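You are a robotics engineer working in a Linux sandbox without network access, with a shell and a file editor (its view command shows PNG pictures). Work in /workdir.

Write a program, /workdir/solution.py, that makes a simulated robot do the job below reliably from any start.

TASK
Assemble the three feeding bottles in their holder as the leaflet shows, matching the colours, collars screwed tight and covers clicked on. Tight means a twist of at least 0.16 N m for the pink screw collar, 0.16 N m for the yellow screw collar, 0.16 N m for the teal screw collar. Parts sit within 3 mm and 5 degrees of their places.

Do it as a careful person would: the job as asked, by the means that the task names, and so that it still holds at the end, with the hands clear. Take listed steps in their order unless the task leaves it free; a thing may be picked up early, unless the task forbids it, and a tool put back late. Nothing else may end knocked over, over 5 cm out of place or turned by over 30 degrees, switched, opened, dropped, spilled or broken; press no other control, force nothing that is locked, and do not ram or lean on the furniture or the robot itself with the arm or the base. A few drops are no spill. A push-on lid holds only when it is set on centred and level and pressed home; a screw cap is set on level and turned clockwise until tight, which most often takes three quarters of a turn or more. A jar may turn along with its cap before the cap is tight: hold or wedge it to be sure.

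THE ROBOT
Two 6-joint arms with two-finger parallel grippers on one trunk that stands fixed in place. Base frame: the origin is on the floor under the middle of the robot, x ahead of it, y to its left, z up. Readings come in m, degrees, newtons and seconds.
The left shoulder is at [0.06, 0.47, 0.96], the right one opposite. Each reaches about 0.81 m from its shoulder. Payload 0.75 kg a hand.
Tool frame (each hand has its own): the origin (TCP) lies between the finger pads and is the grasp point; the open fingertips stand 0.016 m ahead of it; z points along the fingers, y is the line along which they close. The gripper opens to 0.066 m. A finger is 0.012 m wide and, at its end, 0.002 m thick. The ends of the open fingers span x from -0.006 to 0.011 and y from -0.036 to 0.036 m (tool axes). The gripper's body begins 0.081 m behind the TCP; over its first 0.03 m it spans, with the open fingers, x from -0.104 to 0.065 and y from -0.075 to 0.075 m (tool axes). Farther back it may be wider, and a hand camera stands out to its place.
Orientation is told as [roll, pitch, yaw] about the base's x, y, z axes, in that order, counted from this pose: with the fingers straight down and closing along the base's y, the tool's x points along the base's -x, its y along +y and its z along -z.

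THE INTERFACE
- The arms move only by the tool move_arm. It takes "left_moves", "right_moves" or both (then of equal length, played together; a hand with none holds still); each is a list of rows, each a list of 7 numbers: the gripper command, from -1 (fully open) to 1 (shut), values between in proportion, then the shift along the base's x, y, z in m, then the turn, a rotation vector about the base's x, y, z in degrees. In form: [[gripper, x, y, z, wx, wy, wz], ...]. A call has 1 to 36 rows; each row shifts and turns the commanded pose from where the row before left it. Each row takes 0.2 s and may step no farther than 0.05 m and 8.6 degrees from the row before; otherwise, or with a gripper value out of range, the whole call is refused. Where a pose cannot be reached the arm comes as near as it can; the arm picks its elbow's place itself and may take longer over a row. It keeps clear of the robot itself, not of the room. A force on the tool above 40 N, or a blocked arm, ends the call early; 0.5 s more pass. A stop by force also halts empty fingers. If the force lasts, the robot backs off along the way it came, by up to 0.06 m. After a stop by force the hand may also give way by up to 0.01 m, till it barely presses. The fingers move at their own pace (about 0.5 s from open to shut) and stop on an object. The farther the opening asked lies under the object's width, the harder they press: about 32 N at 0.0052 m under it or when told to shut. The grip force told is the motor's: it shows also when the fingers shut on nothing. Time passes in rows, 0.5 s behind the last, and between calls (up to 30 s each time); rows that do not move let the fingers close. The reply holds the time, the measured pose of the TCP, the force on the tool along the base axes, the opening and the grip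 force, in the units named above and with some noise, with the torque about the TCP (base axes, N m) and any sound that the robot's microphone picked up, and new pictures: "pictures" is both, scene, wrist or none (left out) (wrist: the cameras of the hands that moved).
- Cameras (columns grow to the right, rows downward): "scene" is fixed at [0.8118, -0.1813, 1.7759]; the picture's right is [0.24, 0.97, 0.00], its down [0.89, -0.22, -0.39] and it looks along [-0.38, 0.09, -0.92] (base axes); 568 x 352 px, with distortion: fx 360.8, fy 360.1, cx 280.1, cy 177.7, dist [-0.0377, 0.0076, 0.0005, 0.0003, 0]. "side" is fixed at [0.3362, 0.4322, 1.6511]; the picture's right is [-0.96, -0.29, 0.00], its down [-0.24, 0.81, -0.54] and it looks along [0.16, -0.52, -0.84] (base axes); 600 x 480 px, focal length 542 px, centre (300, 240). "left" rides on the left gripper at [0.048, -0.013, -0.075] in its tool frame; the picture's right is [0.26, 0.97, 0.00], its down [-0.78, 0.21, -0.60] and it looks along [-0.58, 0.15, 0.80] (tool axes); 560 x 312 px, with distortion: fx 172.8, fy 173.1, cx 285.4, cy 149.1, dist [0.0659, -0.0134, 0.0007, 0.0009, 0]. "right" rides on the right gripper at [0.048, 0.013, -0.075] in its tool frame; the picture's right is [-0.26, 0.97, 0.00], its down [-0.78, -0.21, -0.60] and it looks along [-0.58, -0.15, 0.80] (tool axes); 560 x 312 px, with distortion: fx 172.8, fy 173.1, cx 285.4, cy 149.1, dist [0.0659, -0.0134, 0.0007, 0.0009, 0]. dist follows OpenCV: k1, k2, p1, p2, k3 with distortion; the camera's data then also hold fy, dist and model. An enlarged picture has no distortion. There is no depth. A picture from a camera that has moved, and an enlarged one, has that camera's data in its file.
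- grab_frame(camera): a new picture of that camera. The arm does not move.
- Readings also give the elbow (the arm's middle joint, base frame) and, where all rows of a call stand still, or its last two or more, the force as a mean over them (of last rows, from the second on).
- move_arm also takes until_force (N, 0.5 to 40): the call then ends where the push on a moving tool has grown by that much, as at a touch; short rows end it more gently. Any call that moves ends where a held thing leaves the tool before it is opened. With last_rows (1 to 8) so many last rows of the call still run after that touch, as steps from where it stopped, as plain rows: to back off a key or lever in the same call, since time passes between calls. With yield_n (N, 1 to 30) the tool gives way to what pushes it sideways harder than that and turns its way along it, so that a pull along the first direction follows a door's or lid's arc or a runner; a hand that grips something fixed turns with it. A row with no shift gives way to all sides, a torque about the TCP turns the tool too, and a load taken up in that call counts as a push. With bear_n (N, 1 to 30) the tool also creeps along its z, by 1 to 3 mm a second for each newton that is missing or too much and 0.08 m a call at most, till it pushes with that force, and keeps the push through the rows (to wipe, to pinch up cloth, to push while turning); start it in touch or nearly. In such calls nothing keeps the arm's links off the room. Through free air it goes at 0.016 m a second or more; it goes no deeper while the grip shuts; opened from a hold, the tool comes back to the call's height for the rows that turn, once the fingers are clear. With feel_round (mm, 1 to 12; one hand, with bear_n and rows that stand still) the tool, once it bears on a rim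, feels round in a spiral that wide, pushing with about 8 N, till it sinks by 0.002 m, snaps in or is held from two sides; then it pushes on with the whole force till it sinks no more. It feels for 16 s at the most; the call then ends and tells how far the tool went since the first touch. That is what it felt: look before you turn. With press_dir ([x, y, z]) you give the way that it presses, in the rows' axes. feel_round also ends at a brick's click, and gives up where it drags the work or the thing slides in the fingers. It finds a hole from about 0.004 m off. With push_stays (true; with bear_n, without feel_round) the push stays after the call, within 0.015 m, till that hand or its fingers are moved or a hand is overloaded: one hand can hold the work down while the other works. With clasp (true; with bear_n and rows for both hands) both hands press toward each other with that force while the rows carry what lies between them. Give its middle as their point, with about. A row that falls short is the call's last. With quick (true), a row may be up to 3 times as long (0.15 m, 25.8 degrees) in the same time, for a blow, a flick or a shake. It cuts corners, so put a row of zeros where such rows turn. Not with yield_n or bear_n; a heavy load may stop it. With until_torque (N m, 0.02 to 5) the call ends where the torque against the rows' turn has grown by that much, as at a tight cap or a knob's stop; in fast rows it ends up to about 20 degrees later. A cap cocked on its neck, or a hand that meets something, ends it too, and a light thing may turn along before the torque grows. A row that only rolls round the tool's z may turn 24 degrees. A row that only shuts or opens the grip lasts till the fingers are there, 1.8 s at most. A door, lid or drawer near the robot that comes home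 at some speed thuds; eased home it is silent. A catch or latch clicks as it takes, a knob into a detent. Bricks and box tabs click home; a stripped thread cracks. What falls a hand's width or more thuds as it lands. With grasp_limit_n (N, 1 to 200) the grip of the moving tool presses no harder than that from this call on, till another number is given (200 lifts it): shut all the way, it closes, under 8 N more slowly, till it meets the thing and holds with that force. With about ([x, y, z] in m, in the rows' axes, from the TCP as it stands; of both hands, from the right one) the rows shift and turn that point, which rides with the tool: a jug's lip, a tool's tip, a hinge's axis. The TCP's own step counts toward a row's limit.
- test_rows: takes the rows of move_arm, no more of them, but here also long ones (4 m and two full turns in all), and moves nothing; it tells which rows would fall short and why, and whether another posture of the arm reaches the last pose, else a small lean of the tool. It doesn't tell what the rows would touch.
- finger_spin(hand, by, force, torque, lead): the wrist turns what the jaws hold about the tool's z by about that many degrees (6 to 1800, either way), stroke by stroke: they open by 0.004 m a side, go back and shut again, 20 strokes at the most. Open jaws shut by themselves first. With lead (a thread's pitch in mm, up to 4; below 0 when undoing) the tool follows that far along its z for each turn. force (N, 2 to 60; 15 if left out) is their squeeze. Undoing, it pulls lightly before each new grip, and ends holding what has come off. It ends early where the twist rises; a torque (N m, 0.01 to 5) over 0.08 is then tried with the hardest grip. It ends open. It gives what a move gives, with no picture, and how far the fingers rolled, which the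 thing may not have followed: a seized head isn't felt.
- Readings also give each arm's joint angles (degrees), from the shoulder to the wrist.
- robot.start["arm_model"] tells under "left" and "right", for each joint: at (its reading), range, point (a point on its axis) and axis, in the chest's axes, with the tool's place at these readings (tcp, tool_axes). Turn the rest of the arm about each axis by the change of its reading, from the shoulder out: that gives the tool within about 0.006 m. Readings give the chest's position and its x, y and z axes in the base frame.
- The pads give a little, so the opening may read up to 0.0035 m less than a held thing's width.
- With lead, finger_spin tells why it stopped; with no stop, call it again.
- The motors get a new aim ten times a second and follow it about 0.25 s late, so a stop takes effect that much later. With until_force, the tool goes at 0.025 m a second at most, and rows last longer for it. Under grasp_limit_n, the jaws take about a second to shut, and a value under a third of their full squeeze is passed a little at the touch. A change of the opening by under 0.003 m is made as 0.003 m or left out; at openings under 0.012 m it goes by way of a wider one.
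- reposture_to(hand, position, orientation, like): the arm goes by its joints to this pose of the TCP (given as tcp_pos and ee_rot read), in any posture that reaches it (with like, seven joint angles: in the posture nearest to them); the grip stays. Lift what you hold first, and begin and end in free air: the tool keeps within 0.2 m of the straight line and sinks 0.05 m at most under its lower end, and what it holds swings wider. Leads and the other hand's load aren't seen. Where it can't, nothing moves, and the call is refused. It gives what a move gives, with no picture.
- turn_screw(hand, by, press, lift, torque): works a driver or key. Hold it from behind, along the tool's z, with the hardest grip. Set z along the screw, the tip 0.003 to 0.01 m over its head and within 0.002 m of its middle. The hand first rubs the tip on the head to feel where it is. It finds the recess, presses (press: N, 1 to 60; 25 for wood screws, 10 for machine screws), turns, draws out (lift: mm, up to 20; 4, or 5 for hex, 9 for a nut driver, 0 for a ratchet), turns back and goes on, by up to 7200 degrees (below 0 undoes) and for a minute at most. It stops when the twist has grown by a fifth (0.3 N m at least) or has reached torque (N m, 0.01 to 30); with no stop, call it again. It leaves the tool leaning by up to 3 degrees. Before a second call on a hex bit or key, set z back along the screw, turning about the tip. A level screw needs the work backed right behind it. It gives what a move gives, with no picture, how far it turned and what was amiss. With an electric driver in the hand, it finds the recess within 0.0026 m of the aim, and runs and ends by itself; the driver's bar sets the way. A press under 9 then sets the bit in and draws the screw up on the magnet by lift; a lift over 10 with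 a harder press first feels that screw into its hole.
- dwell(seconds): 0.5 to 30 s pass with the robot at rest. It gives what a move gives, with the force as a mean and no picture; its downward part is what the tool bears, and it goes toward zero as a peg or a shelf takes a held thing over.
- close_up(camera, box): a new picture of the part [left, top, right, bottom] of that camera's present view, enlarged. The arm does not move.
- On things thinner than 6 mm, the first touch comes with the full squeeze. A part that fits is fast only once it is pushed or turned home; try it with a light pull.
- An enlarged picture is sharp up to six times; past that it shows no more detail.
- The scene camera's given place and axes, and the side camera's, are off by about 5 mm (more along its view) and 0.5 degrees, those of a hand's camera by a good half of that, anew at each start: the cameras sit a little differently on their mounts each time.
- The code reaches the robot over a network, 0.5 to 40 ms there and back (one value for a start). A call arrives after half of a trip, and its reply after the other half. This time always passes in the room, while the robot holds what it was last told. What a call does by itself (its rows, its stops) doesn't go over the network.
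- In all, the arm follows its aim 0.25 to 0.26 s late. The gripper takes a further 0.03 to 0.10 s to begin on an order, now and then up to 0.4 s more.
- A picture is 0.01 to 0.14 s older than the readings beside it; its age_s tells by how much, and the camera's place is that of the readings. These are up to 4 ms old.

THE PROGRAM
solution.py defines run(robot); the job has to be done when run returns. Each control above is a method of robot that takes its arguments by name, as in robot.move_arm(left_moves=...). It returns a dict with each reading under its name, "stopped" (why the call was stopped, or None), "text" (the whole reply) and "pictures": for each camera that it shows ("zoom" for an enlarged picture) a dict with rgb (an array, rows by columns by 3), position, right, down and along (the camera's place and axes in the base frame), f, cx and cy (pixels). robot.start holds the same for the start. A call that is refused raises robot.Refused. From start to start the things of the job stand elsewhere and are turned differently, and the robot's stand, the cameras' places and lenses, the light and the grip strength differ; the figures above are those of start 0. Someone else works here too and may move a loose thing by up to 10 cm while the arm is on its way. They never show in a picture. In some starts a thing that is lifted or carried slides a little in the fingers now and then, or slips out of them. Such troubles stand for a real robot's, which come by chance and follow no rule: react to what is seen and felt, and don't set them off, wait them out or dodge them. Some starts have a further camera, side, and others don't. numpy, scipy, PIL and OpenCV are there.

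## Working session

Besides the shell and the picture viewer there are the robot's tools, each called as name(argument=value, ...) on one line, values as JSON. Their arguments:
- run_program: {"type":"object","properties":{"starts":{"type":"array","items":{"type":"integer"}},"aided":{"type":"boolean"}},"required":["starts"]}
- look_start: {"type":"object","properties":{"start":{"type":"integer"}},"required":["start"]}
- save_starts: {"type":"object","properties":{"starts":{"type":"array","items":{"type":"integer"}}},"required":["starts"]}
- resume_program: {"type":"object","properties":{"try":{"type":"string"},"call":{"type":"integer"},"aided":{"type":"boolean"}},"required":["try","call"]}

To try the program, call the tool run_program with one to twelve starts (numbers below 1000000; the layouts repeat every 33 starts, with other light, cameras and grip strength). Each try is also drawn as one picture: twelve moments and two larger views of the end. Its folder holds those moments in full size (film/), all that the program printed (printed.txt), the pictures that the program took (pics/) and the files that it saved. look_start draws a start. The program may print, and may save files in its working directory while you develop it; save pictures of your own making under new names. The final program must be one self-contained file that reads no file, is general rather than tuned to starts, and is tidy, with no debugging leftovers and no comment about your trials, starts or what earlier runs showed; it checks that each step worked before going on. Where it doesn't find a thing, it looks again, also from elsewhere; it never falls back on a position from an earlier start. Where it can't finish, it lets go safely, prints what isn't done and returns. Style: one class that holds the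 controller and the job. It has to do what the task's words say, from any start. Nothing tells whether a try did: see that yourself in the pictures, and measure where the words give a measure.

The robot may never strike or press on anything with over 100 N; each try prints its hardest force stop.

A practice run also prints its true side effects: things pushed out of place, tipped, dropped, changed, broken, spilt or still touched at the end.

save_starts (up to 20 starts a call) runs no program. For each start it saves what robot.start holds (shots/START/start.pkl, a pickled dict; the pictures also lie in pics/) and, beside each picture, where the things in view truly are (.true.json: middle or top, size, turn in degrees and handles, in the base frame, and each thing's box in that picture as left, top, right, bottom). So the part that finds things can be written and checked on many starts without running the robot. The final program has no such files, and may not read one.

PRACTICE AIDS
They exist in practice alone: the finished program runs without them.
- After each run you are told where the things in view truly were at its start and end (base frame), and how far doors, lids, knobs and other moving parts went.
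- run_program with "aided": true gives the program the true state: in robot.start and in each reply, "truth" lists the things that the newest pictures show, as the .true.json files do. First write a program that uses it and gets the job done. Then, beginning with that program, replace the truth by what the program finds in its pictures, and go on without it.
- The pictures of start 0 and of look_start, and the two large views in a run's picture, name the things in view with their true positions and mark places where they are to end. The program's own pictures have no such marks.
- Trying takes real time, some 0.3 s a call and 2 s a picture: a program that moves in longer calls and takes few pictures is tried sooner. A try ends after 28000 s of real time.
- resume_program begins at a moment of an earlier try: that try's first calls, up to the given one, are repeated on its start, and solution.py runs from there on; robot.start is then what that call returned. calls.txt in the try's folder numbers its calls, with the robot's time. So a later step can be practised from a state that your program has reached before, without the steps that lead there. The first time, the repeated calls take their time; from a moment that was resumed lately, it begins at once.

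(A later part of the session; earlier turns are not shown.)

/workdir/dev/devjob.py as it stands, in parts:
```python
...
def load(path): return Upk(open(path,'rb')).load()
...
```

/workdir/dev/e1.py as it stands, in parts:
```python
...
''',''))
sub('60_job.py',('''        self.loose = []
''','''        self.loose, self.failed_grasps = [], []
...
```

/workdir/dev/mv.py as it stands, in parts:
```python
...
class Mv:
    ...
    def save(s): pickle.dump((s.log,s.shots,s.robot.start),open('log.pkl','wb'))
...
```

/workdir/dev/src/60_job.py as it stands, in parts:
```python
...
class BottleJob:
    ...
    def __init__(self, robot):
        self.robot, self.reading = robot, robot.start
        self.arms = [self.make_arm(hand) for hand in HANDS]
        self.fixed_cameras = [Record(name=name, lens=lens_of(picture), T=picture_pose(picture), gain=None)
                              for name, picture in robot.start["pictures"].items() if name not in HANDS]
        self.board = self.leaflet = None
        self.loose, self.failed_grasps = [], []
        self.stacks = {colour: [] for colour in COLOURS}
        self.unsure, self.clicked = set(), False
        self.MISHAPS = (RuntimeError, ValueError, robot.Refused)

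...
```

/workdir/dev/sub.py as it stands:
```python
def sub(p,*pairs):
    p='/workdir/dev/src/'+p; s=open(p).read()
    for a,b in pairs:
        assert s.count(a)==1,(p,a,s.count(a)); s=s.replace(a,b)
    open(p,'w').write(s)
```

```bash
cd /workdir/dev; python - <<'E'
from sub import sub
sub('60_job.py',('(RuntimeError, ValueError, robot.Refused)','(RuntimeError, ValueError, IndexError, cv2.error, robot.Refused)'))
E
python build.py; python final.py; cp ../solution.py solution_031.py; cd /tmp && python -c "
import sys; sys.path.insert(0,'/workdir'); import solution; print(solution.run)"; rm -rf /workdir/__pycache__; free -m; df -h /workdir | tail -1
```

```text
unused: []
long lines: [] total 2172
<function run at 0x7fcd9b89b4c0>
               total        used        free      shared  buff/cache   available
Mem:            3984         471        3298          13         510        3513
Swap:              0           0           0
/dev/vda        252G   13G   69G  16% /
```

run_program(starts=[990,991,992,993,994,996,998,999,1000,1001,1002,1003])

```text
start 990: the program ran to its end; ended at 1184 s after 914 calls; force stops 0; side effects: none; picture: runs/031_start990/film.png
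truly, at the start (base frame, m): pink feeding bottle middle [0.514, 0.23, 0.805], turned -21.0 degrees; blue vent tube middle [0.674, 0.195, 0.764], turned -158.0 degrees; silicone teat middle [0.438, -0.015, 0.773], turned -78.0 degrees; yellow feeding bottle middle [0.418, 0.116, 0.805], turned -31.0 degrees; blue vent tube middle [0.606, 0.09, 0.785], turned 143.0 degrees; silicone teat middle [0.399, -0.497, 0.751], turned 67.0 degrees; teal feeding bottle middle [0.404, 0.217, 0.805], turned -62.0 degrees; blue vent tube middle [0.568, 0.149, 0.764], turned 117.0 degrees; silicone teat middle [0.397, -0.222, 0.773], turned 15.0 degrees; pink screw collar middle [0.489, -0.336, 0.763], turned -130.0 degrees; pink teat cover middle [0.408, -0.384, 0.776], turned -176.0 degrees; yellow screw collar middle [0.669, -0.337, 0.763], turned 111.0 degrees; yellow teat cover middle [0.668, -0.464, 0.77], turned 97.0 degrees; teal screw collar middle [0.509, -0.422, 0.763], turned 75.0 degrees; teal teat cover middle [0.572, -0.273, 0.776], turned 46.0 degrees; bottle work board middle [0.535, -0.095, 0.767], turned -90.0 degrees
truly, at the end (base frame, m): pink feeding bottle middle [0.56, -0.015, 0.814], turned -32.0 degrees; blue vent tube middle [0.56, -0.095, 0.834], turned 90.0 degrees; silicone teat middle [0.56, -0.014, 0.891], turned -136.0 degrees; yellow feeding bottle middle [0.56, -0.094, 0.814], turned -75.0 degrees; blue vent tube middle [0.56, -0.014, 0.834], turned 27.0 degrees; silicone teat middle [0.559, -0.173, 0.891], turned 67.0 degrees; teal feeding bottle middle [0.559, -0.174, 0.814], turned -97.0 degrees; blue vent tube middle [0.559, -0.173, 0.834], turned 102.0 degrees; silicone teat middle [0.56, -0.095, 0.891], turned -54.0 degrees; pink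 screw collar middle [0.56, -0.015, 0.868], turned -88.0 degrees; pink teat cover middle [0.56, -0.015, 0.897], turned 121.0 degrees; yellow screw collar middle [0.56, -0.094, 0.868], turned 75.0 degrees; yellow teat cover middle [0.56, -0.094, 0.897], turned 153.0 degrees; teal screw collar middle [0.559, -0.174, 0.868], turned 10.0 degrees; teal teat cover middle [0.559, -0.174, 0.897], turned 39.0 degrees
All three bottles are assembled.

start 991: the program ran to its end; ended at 990 s after 789 calls; force stops 0; side effects: none; picture: runs/031_start991/film.png
truly, at the start (base frame, m): pink feeding bottle middle [0.408, 0.243, 0.805], turned 118.0 degrees; blue vent tube middle [0.463, 0.167, 0.764], turned -153.0 degrees; silicone teat middle [0.316, -0.14, 0.773], turned 165.0 degrees; yellow feeding bottle middle [0.29, 0.07, 0.805], turned 66.0 degrees; blue vent tube middle [0.307, 0.155, 0.764], turned 144.0 degrees; silicone teat middle [0.47, -0.254, 0.773], turned 107.0 degrees; teal feeding bottle middle [0.428, 0.07, 0.805], turned 77.0 degrees; blue vent tube middle [0.535, 0.055, 0.795], turned -90.0 degrees; silicone teat middle [0.425, -0.441, 0.773], turned -114.0 degrees; pink screw collar middle [0.439, -0.36, 0.763], turned -77.0 degrees; pink teat cover middle [0.284, -0.232, 0.776], turned -75.0 degrees; yellow screw collar middle [0.325, -0.046, 0.763], turned -34.0 degrees; yellow teat cover middle [0.534, -0.582, 0.763], turned -179.0 degrees; teal screw collar middle [0.572, -0.356, 0.763], turned -40.0 degrees; teal teat cover middle [0.362, -0.269, 0.776], turned -125.0 degrees; bottle work board middle [0.435, -0.095, 0.767], turned -90.0 degrees
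truly, at the end (base frame, m): pink feeding bottle middle [0.46, -0.015, 0.814], turned 33.0 degrees; blue vent tube middle [0.46, -0.015, 0.834], turned 36.0 degrees; silicone teat middle [0.46, -0.015, 0.891], turned 142.0 degrees; yellow feeding bottle middle [0.459, -0.095, 0.814], turned 9.0 degrees; blue vent tube middle [0.459, -0.175, 0.834], turned -36.0 degrees; silicone teat middle [0.46, -0.096, 0.891], turned 37.0 degrees; teal feeding bottle middle [0.459, -0.175, 0.814], turned 56.0 degrees; blue vent tube middle [0.459, -0.095, 0.834], turned -101.0 degrees; silicone teat middle [0.459, -0.175, 0.891], turned -172.0 degrees; pink screw collar middle [0.46, -0.015, 0.868], turned -126.0 degrees; pink teat cover middle [0.46, -0.015, 0.897], turned -135.0 degrees; yellow screw collar middle [0.459, -0.095, 0.868], turned -142.0 degrees; yellow teat cover middle [0.459, -0.095, 0.897], turned 31.0 degrees; teal screw collar middle [0.459, -0.175, 0.868], turned -120.0 degrees; teal teat cover middle [0.459, -0.175, 0.897], turned -163.0 degrees
All three bottles are assembled.

start 992: the program ran to its end; ended at 1002 s after 781 calls; force stops 0; side effects: none; picture: runs/031_start992/film.png
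truly, at the start (base frame, m): pink feeding bottle middle [0.346, 0.481, 0.765], turned -1.0 degrees; blue vent tube middle [0.395, 0.276, 0.764], turned 48.0 degrees; silicone teat middle [0.379, -0.17, 0.773], turned -73.0 degrees; yellow feeding bottle middle [0.292, 0.291, 0.805], turned -47.0 degrees; blue vent tube middle [0.302, 0.21, 0.764], turned -38.0 degrees; silicone teat middle [0.377, -0.312, 0.767], turned 101.0 degrees; teal feeding bottle middle [0.434, 0.377, 0.805], turned -147.0 degrees; blue vent tube middle [0.474, 0.206, 0.764], turned -93.0 degrees; silicone teat middle [0.311, -0.228, 0.773], turned 63.0 degrees; pink screw collar middle [0.322, -0.098, 0.763], turned -178.0 degrees; pink teat cover middle [0.562, -0.268, 0.776], turned 176.0 degrees; yellow screw collar middle [0.453, -0.155, 0.763], turned 2.0 degrees; yellow teat cover middle [0.446, -0.265, 0.776], turned 142.0 degrees; teal screw collar middle [0.325, 0.021, 0.763], turned -117.0 degrees; teal teat cover middle [0.553, -0.092, 0.776], turned -179.0 degrees; bottle holder middle [0.46, 0.055, 0.768], turned -90.0 degrees
truly, at the end (base frame, m): pink feeding bottle middle [0.459, 0.136, 0.814], turned -120.0 degrees; blue vent tube middle [0.459, -0.024, 0.834], turned -14.0 degrees; silicone teat middle [0.459, 0.135, 0.891], turned -49.0 degrees; yellow feeding bottle middle [0.46, 0.056, 0.814], turned -163.0 degrees; blue vent tube middle [0.459, 0.056, 0.834], turned 87.0 degrees; silicone teat middle [0.459, 0.056, 0.891], turned 178.0 degrees; teal feeding bottle middle [0.459, -0.024, 0.814], turned 32.0 degrees; blue vent tube middle [0.459, 0.135, 0.834], turned 24.0 degrees; silicone teat middle [0.459, -0.024, 0.891], turned -73.0 degrees; pink screw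 collar middle [0.459, 0.136, 0.868], turned 179.0 degrees; pink teat cover middle [0.459, 0.136, 0.897], turned -160.0 degrees; yellow screw collar middle [0.46, 0.056, 0.868], turned 44.0 degrees; yellow teat cover middle [0.46, 0.056, 0.897], turned -122.0 degrees; teal screw collar middle [0.459, -0.024, 0.868], turned 91.0 degrees; teal teat cover middle [0.459, -0.024, 0.897], turned -163.0 degrees
All three bottles are assembled.

start 993: the program ran to its end; ended at 1086 s after 861 calls; force stops 0; side effects: none; picture: runs/031_start993/film.png
truly, at the start (base frame, m): pink feeding bottle middle [0.459, 0.297, 0.805], turned -79.0 degrees; blue vent tube middle [0.56, 0.292, 0.757], turned -164.0 degrees; silicone teat middle [0.317, -0.206, 0.773], turned -23.0 degrees; yellow feeding bottle middle [0.333, -0.022, 0.805], turned -20.0 degrees; blue vent tube middle [0.356, 0.097, 0.764], turned -118.0 degrees; silicone teat middle [0.321, -0.271, 0.773], turned -144.0 degrees; teal feeding bottle middle [0.674, 0.209, 0.765], turned 88.0 degrees; blue vent tube middle [0.339, 0.172, 0.764], turned -62.0 degrees; silicone teat middle [0.319, -0.448, 0.751], turned -162.0 degrees; pink screw collar middle [0.471, -0.369, 0.763], turned -90.0 degrees; pink teat cover middle [0.562, -0.29, 0.776], turned 130.0 degrees; yellow screw collar middle [0.46, -0.213, 0.763], turned -90.0 degrees; yellow teat cover middle [0.389, -0.31, 0.776], turned 101.0 degrees; teal screw collar middle [0.398, -0.41, 0.759], turned 72.0 degrees; teal teat cover middle [0.545, -0.213, 0.776], turned -90.0 degrees; bottle work board middle [0.435, -0.045, 0.767], turned -90.0 degrees
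truly, at the end (base frame, m): pink feeding bottle middle [0.46, 0.036, 0.814], turned -82.0 degrees; blue vent tube middle [0.46, -0.125, 0.834], turned -162.0 degrees; silicone teat middle [0.46, 0.035, 0.891], turned 16.0 degrees; yellow feeding bottle middle [0.46, -0.044, 0.814], turned -11.0 degrees; blue vent tube middle [0.459, -0.044, 0.834], turned 57.0 degrees; silicone teat middle [0.459, -0.044, 0.891], turned -132.0 degrees; teal feeding bottle middle [0.459, -0.125, 0.814], turned -140.0 degrees; blue vent tube middle [0.46, 0.035, 0.834], turned -23.0 degrees; silicone teat middle [0.46, -0.125, 0.891], turned 150.0 degrees; pink screw collar middle [0.46, 0.036, 0.868], turned -131.0 degrees; pink teat cover middle [0.46, 0.036, 0.897], turned 137.0 degrees; yellow screw collar middle [0.46, -0.044, 0.868], turned -155.0 degrees; yellow teat cover middle [0.46, -0.044, 0.897], turned -162.0 degrees; teal screw collar middle [0.459, -0.125, 0.868], turned 164.0 degrees; teal teat cover middle [0.459, -0.125, 0.897], turned -101.0 degrees
Trying again: a tube is not where it was seen
All three bottles are assembled.

start 994: the program ran to its end; ended at 1298 s after 1083 calls; force stops 0; side effects: none; picture: runs/031_start994/film.png
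truly, at the start (base frame, m): pink feeding bottle middle [0.589, 0.331, 0.765], turned 175.0 degrees; blue vent tube middle [0.442, 0.034, 0.764], turned 109.0 degrees; silicone teat middle [0.715, -0.379, 0.767], turned -31.0 degrees; yellow feeding bottle middle [0.402, -0.083, 0.805], turned -169.0 degrees; blue vent tube middle [0.672, 0.136, 0.764], turned 10.0 degrees; silicone teat middle [0.433, -0.149, 0.773], turned -11.0 degrees; teal feeding bottle middle [0.434, 0.218, 0.805], turned -124.0 degrees; blue vent tube middle [0.523, 0.079, 0.764], turned 24.0 degrees; silicone teat middle [0.403, -0.491, 0.751], turned -145.0 degrees; pink screw collar middle [0.418, -0.332, 0.763], turned -80.0 degrees; pink teat cover middle [0.403, -0.234, 0.776], turned -127.0 degrees; yellow screw collar middle [0.56, -0.263, 0.763], turned -90.0 degrees; yellow teat cover middle [0.631, -0.378, 0.776], turned -61.0 degrees; teal screw collar middle [0.56, -0.34, 0.763], turned -90.0 degrees; teal teat cover middle [0.514, -0.418, 0.776], turned -85.0 degrees; bottle work board middle [0.535, -0.095, 0.767], turned -90.0 degrees
truly, at the end (base frame, m): pink feeding bottle middle [0.561, -0.015, 0.814], turned 35.0 degrees; blue vent tube middle [0.559, -0.094, 0.834], turned -27.0 degrees; silicone teat middle [0.559, -0.095, 0.891], turned -98.0 degrees; yellow feeding bottle middle [0.56, -0.095, 0.814], turned 60.0 degrees; blue vent tube middle [0.562, -0.015, 0.834], turned 143.0 degrees; silicone teat middle [0.562, -0.015, 0.891], turned 60.0 degrees; teal feeding bottle middle [0.559, -0.175, 0.814], turned -141.0 degrees; blue vent tube middle [0.558, -0.175, 0.834], turned 151.0 degrees; silicone teat middle [0.558, -0.174, 0.891], turned -96.0 degrees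; pink screw collar middle [0.561, -0.015, 0.868], turned -102.0 degrees; pink teat cover middle [0.561, -0.015, 0.897], turned 99.0 degrees; yellow screw collar middle [0.56, -0.095, 0.868], turned 138.0 degrees; yellow teat cover middle [0.56, -0.095, 0.897], turned -79.0 degrees; teal screw collar middle [0.559, -0.175, 0.868], turned -69.0 degrees; teal teat cover middle [0.559, -0.175, 0.897], turned -97.0 degrees
Trying again: the cover of the pink bottle does not sit well
Trying again: the cover of the pink bottle does not sit well
All three bottles are assembled.

start 996: the program ran to its end; ended at 1453 s after 1217 calls; force stops 0; side effects: none; picture: runs/031_start996/film.png
truly, at the start (base frame, m): pink feeding bottle middle [0.395, 0.294, 0.805], turned 169.0 degrees; blue vent tube middle [0.563, 0.264, 0.764], turned -145.0 degrees; silicone teat middle [0.489, -0.282, 0.773], turned -37.0 degrees; yellow feeding bottle middle [0.319, 0.094, 0.805], turned 77.0 degrees; blue vent tube middle [0.311, 0.278, 0.763], turned -21.0 degrees; silicone teat middle [0.413, -0.411, 0.768], turned -170.0 degrees; teal feeding bottle middle [0.478, 0.28, 0.805], turned 119.0 degrees; blue vent tube middle [0.535, 0.105, 0.795], turned -90.0 degrees; silicone teat middle [0.351, -0.375, 0.773], turned -2.0 degrees; pink screw collar middle [0.48, -0.411, 0.759], turned -170.0 degrees; pink teat cover middle [0.316, -0.095, 0.776], turned -149.0 degrees; yellow screw collar middle [0.281, -0.208, 0.763], turned -167.0 degrees; yellow teat cover middle [0.556, -0.236, 0.776], turned 174.0 degrees; teal screw collar middle [0.297, -0.296, 0.763], turned 50.0 degrees; teal teat cover middle [0.395, -0.214, 0.776], turned 151.0 degrees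; bottle holder middle [0.46, -0.045, 0.768], turned -90.0 degrees
truly, at the end (base frame, m): pink feeding bottle middle [0.459, 0.035, 0.814], turned 173.0 degrees; blue vent tube middle [0.459, 0.035, 0.834], turned 60.0 degrees; silicone teat middle [0.459, -0.044, 0.891], turned -150.0 degrees; yellow feeding bottle middle [0.459, -0.044, 0.814], turned 37.0 degrees; blue vent tube middle [0.458, -0.125, 0.834], turned 8.0 degrees; silicone teat middle [0.459, 0.035, 0.891], turned -29.0 degrees; teal feeding bottle middle [0.459, -0.125, 0.814], turned 124.0 degrees; blue vent tube middle [0.459, -0.044, 0.834], turned -32.0 degrees; silicone teat middle [0.458, -0.125, 0.891], turned 103.0 degrees; pink screw collar middle [0.459, 0.035, 0.868], turned -73.0 degrees; pink teat cover middle [0.459, 0.035, 0.897], turned -118.0 degrees; yellow screw collar middle [0.459, -0.044, 0.868], turned 86.0 degrees; yellow teat cover middle [0.459, -0.044, 0.897], turned -148.0 degrees; teal screw collar middle [0.459, -0.125, 0.868], turned 101.0 degrees; teal teat cover middle [0.459, -0.125, 0.897], turned -180.0 degrees
Trying again: a tube is not where it was seen
Trying again: a tube is not where it was seen
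Trying again: a tube is not where it was seen
Trying again: a tube is not where it was seen
Trying again: a tube is not where it was seen
Trying again: a tube is not where it was seen
Trying again: a tube is not where it was seen
Trying again: a tube is not where it was seen
Trying again: a tube is not where it was seen
Trying again: a tube is not where it was seen
Trying again: the cover of the pink bottle does not sit well
All three bottles are assembled.

start 998: the program ran to its end; ended at 1134 s after 1172 calls; force stops 0; side effects: none; picture: runs/031_start998/film.png
truly, at the start (base frame, m): pink feeding bottle middle [0.49, 0.123, 0.805], turned -72.0 degrees; blue vent tube middle [0.374, 0.247, 0.764], turned -96.0 degrees; silicone teat middle [0.337, -0.267, 0.773], turned -149.0 degrees; yellow feeding bottle middle [0.362, 0.152, 0.805], turned -144.0 degrees; blue vent tube middle [0.515, 0.234, 0.764], turned -99.0 degrees; silicone teat middle [0.424, -0.2, 0.773], turned -150.0 degrees; teal feeding bottle middle [0.386, -0.021, 0.805], turned -16.0 degrees; blue vent tube middle [0.654, 0.254, 0.783], turned 33.0 degrees; silicone teat middle [0.627, -0.394, 0.773], turned -126.0 degrees; pink screw collar middle [0.51, -0.367, 0.763], turned -90.0 degrees; pink teat cover middle [0.595, -0.29, 0.776], turned -90.0 degrees; yellow screw collar middle [0.599, -0.208, 0.763], turned -140.0 degrees; yellow teat cover middle [0.425, -0.275, 0.776], turned 134.0 degrees; teal screw collar middle [0.531, -0.297, 0.763], turned 100.0 degrees; teal teat cover middle [0.349, -0.35, 0.776], turned 99.0 degrees; bottle work board middle [0.485, -0.045, 0.767], turned -90.0 degrees
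truly, at the end (base frame, m): pink feeding bottle middle [0.51, 0.035, 0.814], turned -101.0 degrees; blue vent tube middle [0.511, 0.035, 0.834], turned 123.0 degrees; silicone teat middle [0.51, -0.045, 0.891], turned 164.0 degrees; yellow feeding bottle middle [0.51, -0.045, 0.814], turned 135.0 degrees; blue vent tube middle [0.51, -0.045, 0.834], turned 44.0 degrees; silicone teat middle [0.575, 0.039, 0.763], turned -15.0 degrees; teal feeding bottle middle [0.511, -0.125, 0.814], turned -47.0 degrees; blue vent tube middle [0.511, -0.125, 0.834], turned -33.0 degrees; silicone teat middle [0.511, 0.034, 0.891], turned -32.0 degrees; pink screw collar middle [0.51, -0.367, 0.763], turned -90.0 degrees; pink teat cover middle [0.595, -0.29, 0.776], turned -90.0 degrees; yellow screw collar middle [0.599, -0.208, 0.763], turned -140.0 degrees; yellow teat cover middle [0.425, -0.275, 0.776], turned 134.0 degrees; teal screw collar middle [0.531, -0.297, 0.763], turned 100.0 degrees; teal teat cover middle [0.349, -0.35, 0.776], turned 99.0 degrees
Trying again: a pose is out of reach
Trying again: the teat of the yellow bottle does not sit well
Trying again: no teat is to be seen within reach
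Trying again: no teat is to be seen within reach
Trying again: no teat is to be seen within reach
Trying again: no teat is to be seen within reach
Trying again: no teat is to be seen within reach
Trying again: no teat is to be seen within reach
Trying again: no teat is to be seen within reach
Trying again: no teat is to be seen within reach
Trying again: no teat is to be seen within reach
Trying again: no teat is to be seen within reach
Trying again: no teat is to be seen within reach
Trying again: no teat is to be seen within reach
Trying again: no teat is to be seen within reach
Giving up: the teats do not get into their places
Not done: the step 'teat' of the teal bottle.
Not done: the step 'collar' of the pink bottle.
Not done: the step 'collar' of the yellow bottle.
Not done: the step 'collar' of the teal bottle.
Not done: the step 'cover' of the pink bottle.
Not done: the step 'cover' of the yellow bottle.
Not done: the step 'cover' of the teal bottle.

start 999: the program ran to its end; ended at 1199 s after 994 calls; force stops 0; side effects: none; picture: runs/031_start999/film.png
truly, at the start (base frame, m): pink feeding bottle middle [0.397, 0.047, 0.805], turned 116.0 degrees; blue vent tube middle [0.623, 0.228, 0.764], turned 128.0 degrees; silicone teat middle [0.442, -0.254, 0.773], turned 103.0 degrees; yellow feeding bottle middle [0.398, 0.143, 0.805], turned -100.0 degrees; blue vent tube middle [0.516, 0.105, 0.764], turned 37.0 degrees; silicone teat middle [0.687, -0.367, 0.773], turned 164.0 degrees; teal feeding bottle middle [0.446, 0.339, 0.765], turned 178.0 degrees; blue vent tube middle [0.547, 0.247, 0.759], turned -23.0 degrees; silicone teat middle [0.409, -0.191, 0.773], turned -47.0 degrees; pink screw collar middle [0.481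, -0.436, 0.763], turned 171.0 degrees; pink teat cover middle [0.68, -0.273, 0.776], turned 108.0 degrees; yellow screw collar middle [0.403, -0.11, 0.763], turned 162.0 degrees; yellow teat cover middle [0.744, -0.567, 0.763], turned 32.0 degrees; teal screw collar middle [0.561, -0.306, 0.763], turned 151.0 degrees; teal teat cover middle [0.395, -0.389, 0.776], turned 76.0 degrees; bottle holder middle [0.56, -0.095, 0.768], turned -90.0 degrees
truly, at the end (base frame, m): pink feeding bottle middle [0.561, -0.015, 0.814], turned 8.0 degrees; blue vent tube middle [0.561, -0.016, 0.834], turned 53.0 degrees; silicone teat middle [0.56, -0.095, 0.891], turned 60.0 degrees; yellow feeding bottle middle [0.56, -0.095, 0.814], turned -168.0 degrees; blue vent tube middle [0.558, -0.174, 0.834], turned 26.0 degrees; silicone teat middle [0.561, -0.016, 0.891], turned 144.0 degrees; teal feeding bottle middle [0.558, -0.175, 0.814], turned -4.0 degrees; blue vent tube middle [0.56, -0.095, 0.834], turned -11.0 degrees; silicone teat middle [0.558, -0.174, 0.891], turned -64.0 degrees; pink screw collar middle [0.561, -0.015, 0.868], turned 76.0 degrees; pink teat cover middle [0.561, -0.015, 0.897], turned 153.0 degrees; yellow screw collar middle [0.56, -0.095, 0.868], turned 9.0 degrees; yellow teat cover middle [0.56, -0.095, 0.897], turned -87.0 degrees; teal screw collar middle [0.558, -0.175, 0.868], turned 93.0 degrees; teal teat cover middle [0.558, -0.175, 0.897], turned 158.0 degrees
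Trying again: the bottle of the pink bottle does not sit well
All three bottles are assembled.

start 1000: the program ran to its end; ended at 1169 s after 924 calls; force stops 0; side effects: none; picture: runs/031_start1000/film.png
truly, at the start (base frame, m): pink feeding bottle middle [0.429, 0.264, 0.805], turned -93.0 degrees; blue vent tube middle [0.367, 0.258, 0.764], turned 180.0 degrees; silicone teat middle [0.294, -0.066, 0.773], turned 56.0 degrees; yellow feeding bottle middle [0.321, 0.198, 0.805], turned -19.0 degrees; blue vent tube middle [0.32, 0.13, 0.764], turned 97.0 degrees; silicone teat middle [0.38, -0.415, 0.767], turned -34.0 degrees; teal feeding bottle middle [0.669, 0.361, 0.765], turned 91.0 degrees; blue vent tube middle [0.314, 0.011, 0.764], turned 179.0 degrees; silicone teat middle [0.296, -0.261, 0.773], turned -47.0 degrees; pink screw collar middle [0.396, -0.327, 0.763], turned -67.0 degrees; pink teat cover middle [0.615, -0.356, 0.77], turned 6.0 degrees; yellow screw collar middle [0.459, -0.405, 0.76], turned 166.0 degrees; yellow teat cover middle [0.457, -0.207, 0.776], turned -86.0 degrees; teal screw collar middle [0.31, -0.333, 0.763], turned 159.0 degrees; teal teat cover middle [0.572, -0.22, 0.776], turned -38.0 degrees; bottle work board middle [0.435, -0.045, 0.767], turned -90.0 degrees
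truly, at the end (base frame, m): pink feeding bottle middle [0.459, 0.036, 0.814], turned -101.0 degrees; blue vent tube middle [0.46, -0.044, 0.834], turned 10.0 degrees; silicone teat middle [0.46, -0.044, 0.891], turned 98.0 degrees; yellow feeding bottle middle [0.46, -0.044, 0.814], turned -12.0 degrees; blue vent tube middle [0.46, -0.124, 0.834], turned -32.0 degrees; teal feeding bottle middle [0.459, -0.124, 0.814], turned 80.0 degrees; blue vent tube middle [0.459, 0.036, 0.834], turned -30.0 degrees; pink screw collar middle [0.459, 0.036, 0.868], turned -21.0 degrees; pink teat cover middle [0.459, 0.036, 0.897], turned 20.0 degrees; yellow screw collar middle [0.46, -0.044, 0.868], turned -96.0 degrees; yellow teat cover middle [0.46, -0.044, 0.897], turned -146.0 degrees; teal screw collar middle [0.459, -0.124, 0.868], turned -142.0 degrees; teal teat cover middle [0.459, -0.124, 0.897], turned -76.0 degrees
Trying again: a teat is not where it was seen
All three bottles are assembled.

start 1001: the program ran to its end; ended at 1023 s after 807 calls; force stops 0; side effects: none; picture: runs/031_start1001/film.png
truly, at the start (base frame, m): pink feeding bottle middle [0.519, 0.234, 0.805], turned 28.0 degrees; blue vent tube middle [0.36, 0.341, 0.757], turned 153.0 degrees; silicone teat middle [0.337, -0.215, 0.773], turned 26.0 degrees; yellow feeding bottle middle [0.448, 0.338, 0.805], turned -152.0 degrees; blue vent tube middle [0.326, 0.226, 0.758], turned 118.0 degrees; silicone teat middle [0.602, -0.328, 0.773], turned 174.0 degrees; teal feeding bottle middle [0.594, 0.341, 0.805], turned -106.0 degrees; blue vent tube middle [0.521, 0.364, 0.783], turned -148.0 degrees; silicone teat middle [0.432, -0.177, 0.773], turned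 -128.0 degrees; pink screw collar middle [0.632, -0.16, 0.763], turned -85.0 degrees; pink teat cover middle [0.524, -0.162, 0.776], turned -176.0 degrees; yellow screw collar middle [0.376, -0.086, 0.763], turned 157.0 degrees; yellow teat cover middle [0.53, -0.285, 0.776], turned -38.0 degrees; teal screw collar middle [0.363, -0.286, 0.763], turned 43.0 degrees; teal teat cover middle [0.612, -0.239, 0.776], turned 25.0 degrees; bottle holder middle [0.51, 0.005, 0.768], turned -90.0 degrees
truly, at the end (base frame, m): pink feeding bottle middle [0.509, 0.085, 0.814], turned 12.0 degrees; blue vent tube middle [0.509, 0.085, 0.834], turned -57.0 degrees; silicone teat middle [0.508, -0.075, 0.891], turned -111.0 degrees; yellow feeding bottle middle [0.509, 0.006, 0.814], turned -173.0 degrees; blue vent tube middle [0.508, -0.075, 0.834], turned 5.0 degrees; silicone teat middle [0.509, 0.085, 0.891], turned 76.0 degrees; teal feeding bottle middle [0.508, -0.075, 0.814], turned -145.0 degrees; blue vent tube middle [0.508, 0.006, 0.834], turned -173.0 degrees; silicone teat middle [0.509, 0.005, 0.891], turned 172.0 degrees; pink screw collar middle [0.509, 0.085, 0.868], turned -70.0 degrees; pink teat cover middle [0.509, 0.085, 0.897], turned -145.0 degrees; yellow screw collar middle [0.509, 0.006, 0.868], turned 142.0 degrees; yellow teat cover middle [0.509, 0.006, 0.897], turned 57.0 degrees; teal screw collar middle [0.508, -0.075, 0.868], turned -47.0 degrees; teal teat cover middle [0.508, -0.075, 0.897], turned 85.0 degrees
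All three bottles are assembled.

start 1002: the program ran to its end; ended at 1149 s after 913 calls; force stops 0; side effects: none; picture: runs/031_start1002/film.png
truly, at the start (base frame, m): pink feeding bottle middle [0.499, 0.202, 0.805], turned 79.0 degrees; blue vent tube middle [0.64, 0.27, 0.757], turned -46.0 degrees; silicone teat middle [0.35, -0.007, 0.773], turned 22.0 degrees; yellow feeding bottle middle [0.472, 0.301, 0.805], turned 86.0 degrees; blue vent tube middle [0.342, 0.072, 0.757], turned -92.0 degrees; silicone teat middle [0.338, -0.293, 0.773], turned 103.0 degrees; teal feeding bottle middle [0.388, 0.191, 0.805], turned 171.0 degrees; blue vent tube middle [0.363, 0.296, 0.764], turned 78.0 degrees; silicone teat middle [0.439, -0.437, 0.751], turned 31.0 degrees; pink screw collar middle [0.565, -0.386, 0.763], turned -106.0 degrees; pink teat cover middle [0.445, -0.288, 0.776], turned -8.0 degrees; yellow screw collar middle [0.513, -0.263, 0.763], turned 82.0 degrees; yellow teat cover middle [0.612, -0.226, 0.776], turned 43.0 degrees; teal screw collar middle [0.349, -0.232, 0.763], turned -85.0 degrees; teal teat cover middle [0.353, -0.107, 0.776], turned 100.0 degrees; bottle holder middle [0.51, -0.045, 0.768], turned -90.0 degrees
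truly, at the end (base frame, m): pink feeding bottle middle [0.51, 0.036, 0.814], turned 11.0 degrees; blue vent tube middle [0.509, 0.036, 0.834], turned 98.0 degrees; silicone teat middle [0.51, 0.035, 0.891], turned -56.0 degrees; yellow feeding bottle middle [0.509, -0.045, 0.814], turned 55.0 degrees; blue vent tube middle [0.51, -0.044, 0.834], turned 33.0 degrees; silicone teat middle [0.51, -0.045, 0.891], turned 6.0 degrees; teal feeding bottle middle [0.508, -0.124, 0.814], turned -14.0 degrees; blue vent tube middle [0.508, -0.123, 0.834], turned -15.0 degrees; pink screw collar middle [0.51, 0.036, 0.868], turned 123.0 degrees; pink teat cover middle [0.51, 0.036, 0.897], turned 53.0 degrees; yellow screw collar middle [0.509, -0.045, 0.868], turned -78.0 degrees; yellow teat cover middle [0.509, -0.045, 0.897], turned 28.0 degrees; teal screw collar middle [0.508, -0.124, 0.868], turned 124.0 degrees; teal teat cover middle [0.508, -0.124, 0.897], turned 10.0 degrees
All three bottles are assembled.

start 1003: the program ran to its end; ended at 1254 s after 1016 calls; force stops 0; side effects: none; picture: runs/031_start1003/film.png
truly, at the start (base frame, m): pink feeding bottle middle [0.439, 0.209, 0.805], turned 169.0 degrees; blue vent tube middle [0.388, 0.082, 0.757], turned 98.0 degrees; silicone teat middle [0.399, -0.089, 0.773], turned -136.0 degrees; yellow feeding bottle middle [0.595, 0.303, 0.805], turned -5.0 degrees; blue vent tube middle [0.406, 0.046, 0.764], turned -33.0 degrees; silicone teat middle [0.617, -0.449, 0.751], turned -170.0 degrees; teal feeding bottle middle [0.423, 0.388, 0.765], turned 180.0 degrees; blue vent tube middle [0.571, 0.184, 0.764], turned -169.0 degrees; silicone teat middle [0.417, -0.439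, 0.751], turned -68.0 degrees; pink screw collar middle [0.544, -0.362, 0.763], turned 24.0 degrees; pink teat cover middle [0.625, -0.299, 0.776], turned -145.0 degrees; yellow screw collar middle [0.434, -0.183, 0.763], turned 56.0 degrees; yellow teat cover middle [0.544, -0.244, 0.776], turned 160.0 degrees; teal screw collar middle [0.399, -0.261, 0.763], turned -16.0 degrees; teal teat cover middle [0.697, -0.394, 0.77], turned -161.0 degrees; bottle holder middle [0.56, -0.045, 0.768], turned -90.0 degrees
truly, at the end (base frame, m): pink feeding bottle middle [0.559, 0.035, 0.814], turned 81.0 degrees; blue vent tube middle [0.56, -0.124, 0.834], turned 147.0 degrees; silicone teat middle [0.559, 0.035, 0.891], turned -147.0 degrees; yellow feeding bottle middle [0.559, -0.045, 0.814], turned -97.0 degrees; blue vent tube middle [0.559, 0.035, 0.834], turned 37.0 degrees; silicone teat middle [0.56, -0.125, 0.891], turned 139.0 degrees; teal feeding bottle middle [0.559, -0.125, 0.814], turned -8.0 degrees; blue vent tube middle [0.559, -0.045, 0.834], turned 63.0 degrees; silicone teat middle [0.559, -0.045, 0.891], turned 140.0 degrees; pink screw collar middle [0.559, 0.035, 0.868], turned -85.0 degrees; pink teat cover middle [0.559, 0.035, 0.897], turned 170.0 degrees; yellow screw collar middle [0.559, -0.045, 0.868], turned 68.0 degrees; yellow teat cover middle [0.559, -0.045, 0.897], turned -161.0 degrees; teal screw collar middle [0.559, -0.125, 0.868], turned -37.0 degrees; teal teat cover middle [0.559, -0.125, 0.897], turned -150.0 degrees
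Trying again: the bottle of the yellow bottle does not sit well
Trying again: the bottle of the pink bottle does not sit well
Trying again: a bottle is not where it was seen
All three bottles are assembled.
```

```bash
cd /workdir; ls runs/031_start998 runs/031_start998/film; ls runs/031_start998/pics | wc -l; cat dev/rp.py | head -60; cat dev/rp2.py | head -40
```

```text
runs/031_start998:
calls.txt
film
film.png
pics
printed.txt
solution.py

runs/031_start998/film:
00_0s.png
01_48s.png
02_122s.png
03_186s.png
04_296s.png
05_455s.png
06_569s.png
07_658s.png
08_774s.png
09_891s.png
10_1012s.png
11_1134s.png
1680
# replay fixed-camera surveys from the pictures of a self-contained run
from devjob import *
import json,sys
from PIL import Image
def pic(run,n):
    f=glob.glob('../runs/%s/pics/%03d_*.json'%(run,n))[0]; d=json.load(open(f)); d['rgb']=np.array(Image.open(f[:-4]+'png').convert('RGB')); return d
class Feed:
    def __init__(s,run): s.run=run; s.n=0; s.have=sorted(int(os.path.basename(f).split('_')[0]) for f in glob.glob('../runs/%s/pics/*.json'%run))
    def nxt(s):
        n=min(k for k in s.have if k>=s.n); s.n=n+1; return pic(s.run,n)
    def grab_frame(s,camera): return dict(pictures={camera:s.nxt()})
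    def close_up(s,camera,box): return dict(pictures=dict(zoom=s.nxt()))
def make(run,first=4):
    j=BottleJob.__new__(BottleJob); j.robot=Feed(run); j.arms=[]; j.fixed_cameras=[]
    for name in ('scene','side'):
        f='../runs/%s/pics/000_%s.json'%(run,name)
        if os.path.exists(f):
            d=json.load(open(f)); d['rgb']=np.array(Image.open(f[:-4]+'png').convert('RGB')); j.fixed_cameras.append(Record(name=name,lens=lens_of(d),T=picture_pose(d),gain=None))
    j.board=j.leaflet=None; j.loose=[]; j.stacks={c:[] for c in COLOURS}; j.unsure=set(); j.robot.n=first; j.find_board(); return j
if __name__=='__main__':
    j=make(sys.argv[1]); j.robot.n=int(sys.argv[2]); j.track_board(); views=[j.overview(c) for c in j.fixed_cameras]
    finds=find_parts(views,j.still_wanted(),j.board); j.loose=choose(finds,j.still_wanted())
    for f in sorted(finds,key=lambda f:(f.kind,str(f.colour),-f.quality)):
        if f.kind in sys.argv[3:]: print(f.kind,f.colour,apply(f.T,f.shape.middle).round(3),'tilt %.0f sup %.2f share %.2f score %.0f'%(np.degrees(np.arccos(f.T[2,2])),f.support,f.share,f.score),'*'*any(f is p for p in j.loose))
    for k,v in enumerate(views): cv2.imwrite('v/rp%d.png'%k,overlay(v,[(p.shape,p.T) for p in j.loose]))
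from rp import *
j=make('025_start130')
for n in (142,144,168,170,192,269):
    p=pic('025_start130',n); v=make_view(p,1,picture_pose(p)); g=MAT_RGB/np.median(v.rgb[100:140,100:160].reshape(-1,3),0) if n==142 else g
    v=make_view(p,g,picture_pose(p)); v.doubt=.3
    sh=SHAPES['bottle','teal']; P=point_at_height(v,np.array([280,168.]),.752+.106)
    fs=[sharpen([v],sh,frame([P[0],P[1],.752])@turn(2,h)@turn(1,t),[.01,.01,.01,.1,.1,.1],(),6) for h,t in [(0,0)]+[(h,.08) for h in range(6)]]
    f=max(fs,key=lambda f:f.support); print(n,'%.2f %.2f'%(f.support,f.share),band_match([v],sh,f.T[None]),np.degrees(angle_between(f.T[:3,2],v.T[:3,3]-apply(f.T,UP*.076))).round())
```

View /workdir/runs/031_start998/film.png

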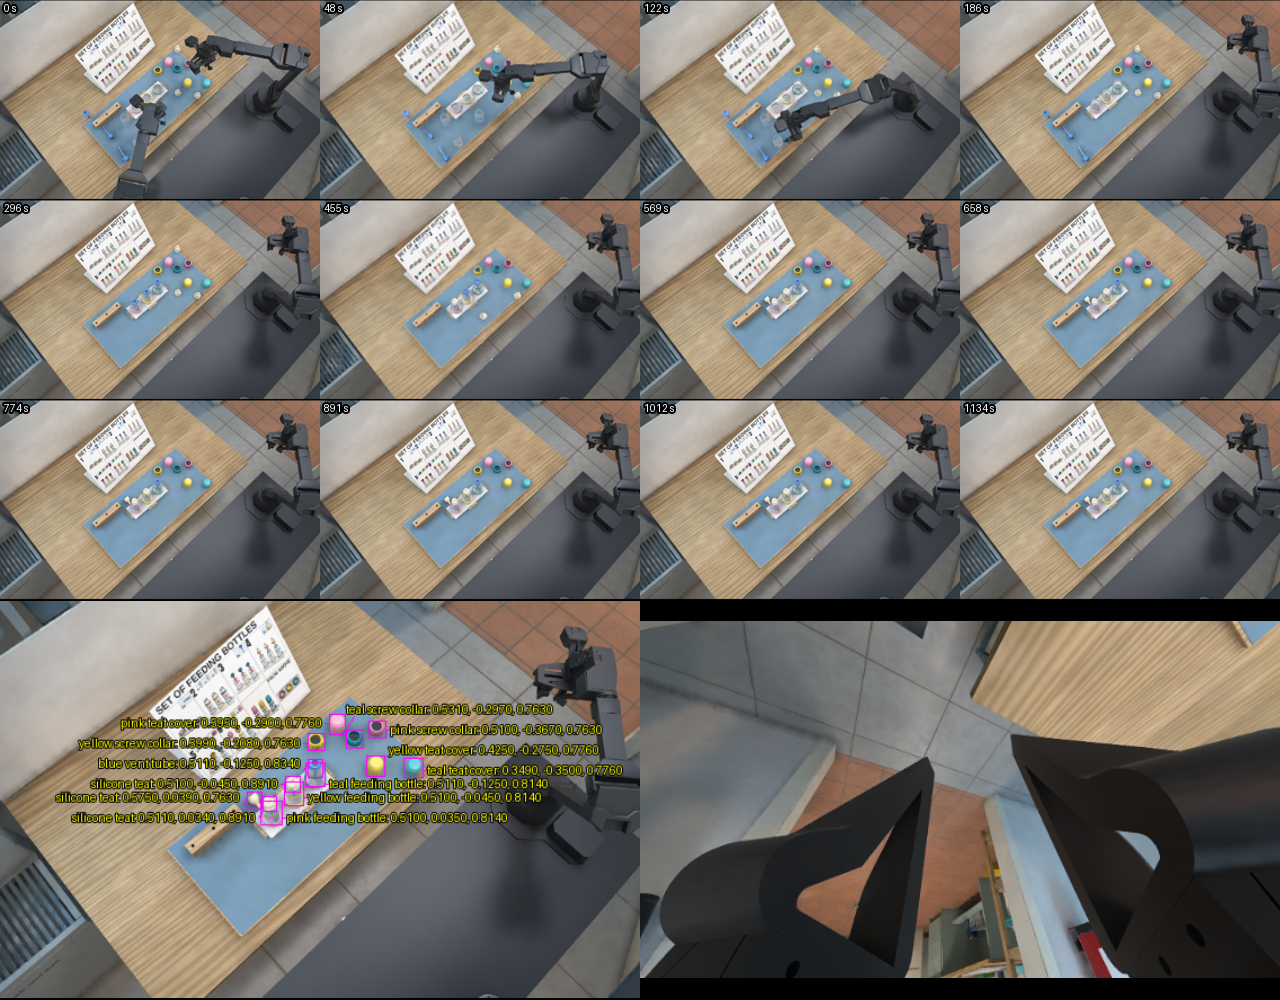

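```bash
cd /workdir/runs/031_start998; cat printed.txt | head -5; awk '$2>330 && $2<530' calls.txt | awk '{printf "%s:%s%s ",$1,$2,($4=="move_arm"?"m":($4=="close_up"?"c":"g"))}'; echo; ls pics | sed -n 1,6p; python - <<'E'
import glob,json,os
o=[]
for f in sorted(glob.glob('pics/*.json')):
    n=int(os.path.basename(f).split('_')[0]); d=json.load(open(f))
    if 150<n<300 and d['position'][2]<1.2: o.append('%d(%d,%d,%d)'%(n,*[1e3*x for x in d['position']]))
print(' '.join(o)); print(d.keys())
E
```

```text
Trying again: a pose is out of reach
Trying again: the teat of the yellow bottle does not sit well
Trying again: no teat is to be seen within reach
Trying again: no teat is to be seen within reach
Trying again: no teat is to be seen within reach
270:332.4m 271:335.1m 272:335.2c 273:335.2c 274:335.3c 275:335.3c 276:335.4c 277:335.4c 278:335.5c 279:335.5c 280:335.6c 281:338.5m 282:338.6c 283:338.6c 284:338.6c 285:338.7c 286:338.7c 287:338.8c 288:343.9m 289:343.9c 290:344.0c 291:344.0c 292:344.1c 293:344.1c 294:344.1c 295:360.4m 296:360.4c 297:366.1m 298:366.1c 299:367.7m 300:367.7c 301:369.1m 302:371.0m 303:371.8m 304:373.1m 305:373.1c 306:379.0m 307:379.1c 308:380.1m 309:380.1c 310:381.1m 311:382.4m 312:383.4m 313:384.1m 314:386.6m 315:386.7c 316:387.7m 317:388.5m 318:389.8m 319:389.8c 320:393.5m 321:393.6c 322:395.0m 323:395.1c 324:396.5m 325:398.5m 326:399.7m 327:401.1m 328:401.1c 329:404.9m 330:405.0c 331:405.9m 332:406.0c 333:406.9m 334:408.3m 335:409.2m 336:409.9m 337:413.0m 338:413.0c 339:414.0m 340:414.9m 341:416.3m 342:416.3c 343:417.3m 344:418.6m 345:419.9m 346:420.6m 347:421.4m 348:423.9m 349:423.9c 350:425.7m 351:426.4m 352:427.5m 353:427.6c 354:429.2m 355:429.9m 356:430.7m 357:431.4m 358:432.8m 359:433.5m 360:434.2m 361:435.0m 362:435.7m 363:435.8c 364:437.4m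 365:440.6m 366:440.6c 367:441.6m 368:442.3m 369:443.1m 370:443.8m 371:444.6m 372:445.9m 373:446.6m 374:447.5m 375:449.1m 376:454.9m 377:454.9g 378:455.0c 379:455.1c 380:455.1c 381:455.1c 382:455.2c 383:455.2c 384:455.3c 385:455.3c 386:455.4c 387:455.7c 388:455.7c 389:455.8c 390:455.8c 391:455.9c 392:455.9c 393:467.6m 394:467.6c 395:471.9m 396:472.0c 397:473.4m 398:473.5c 399:474.9m 400:477.3m 401:478.0m 402:479.4m 403:479.4c 404:482.8m 405:482.8c 406:484.0m 407:484.0c 408:485.0m 409:485.8m 410:486.5m 411:487.2m 412:488.8m 413:489.5m 414:490.3m 415:492.8m 416:492.9c 417:494.8m 418:496.0m 419:497.3m 420:497.4c 421:499.1m 422:499.8m 423:500.6m 424:501.9m 425:502.6m 426:503.4m 427:504.1m 428:506.7m 429:506.7c 430:508.1m 431:509.4m 432:509.5c 433:511.1m 434:511.9m 435:517.2m 436:517.3g 437:517.4c 438:517.4c 439:517.5c 440:517.5c 441:517.5c 442:517.6c 443:517.6c 444:517.7c 445:517.7c 446:518.0c 447:518.0c 448:518.0c 449:518.1c 450:518.2c 451:518.2c 
000_left.json
000_left.png
000_right.json
000_right.png
000_scene.json
000_scene.png
166(541,196,873) 168(559,197,846) 173(572,202,858) 176(437,-66,957) 178(437,-63,910) 181(438,-67,891) 184(424,-55,933) 187(477,224,926) 189(487,226,890) 194(494,229,900) 197(414,-31,956) 199(415,-33,902) 204(412,-30,884) 207(393,-26,916) 210(350,240,926) 212(355,243,889) 217(361,245,897) 221(420,-1,951) 223(419,-3,892) 229(418,-2,878) 232(401,-9,917) 272(339,332,1119) 273(339,332,1119) 274(339,332,1119) 275(339,332,1119) 276(339,332,1119) 277(339,332,1119) 278(339,332,1119) 279(339,332,1119) 280(339,332,1119) 282(359,138,1121) 283(359,138,1121) 284(359,138,1121) 285(359,138,1121) 286(359,138,1121) 287(359,138,1121) 288(359,138,1121) 289(359,138,1121) 290(359,138,1121) 293(525,215,1127) 294(525,215,1127) 295(525,215,1127) 296(525,215,1127) 297(525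,215,1127) 298(525,215,1127)
dict_keys(['position', 'right', 'down', 'along', 'f', 'cx', 'cy', 'age_s'])
```

```bash
cd /workdir/dev; cat > mont.py <<'E'
# mont.py RUN first_call last_call [cols] : montage of the hand-camera pictures of a self-contained run
import sys,glob,json,os
from PIL import Image,ImageDraw
run,a,b=sys.argv[1],int(sys.argv[2]),int(sys.argv[3]); cols=int(sys.argv[4]) if len(sys.argv)>4 else 5
calls=[l.split() for l in open(f'../runs/{run}/calls.txt') if l[0].isdigit()]
files={int(os.path.basename(f).split('_')[0]):f for f in glob.glob(f'../runs/{run}/pics/*.json')}
ims=[]
for c in calls:
    n=int(c[0])
    if a<=n<=b and n in files and json.load(open(files[n]))['position'][2]<1.05:
        im=Image.open(files[n][:-4]+'png').convert('RGB').resize((392,218)); ImageDraw.Draw(im).text((3,3),'%d %ss'%(n,c[1]),fill=(255,255,0)); ims.append(im)
W=Image.new('RGB',(392*cols,218*((len(ims)+cols-1)//cols)))
for k,im in enumerate(ims): W.paste(im,(k%cols*392,k//cols*218))
W.save('v/m.png'); print(len(ims))
E
python mont.py 031_start998 296 432
```

```text
21
```

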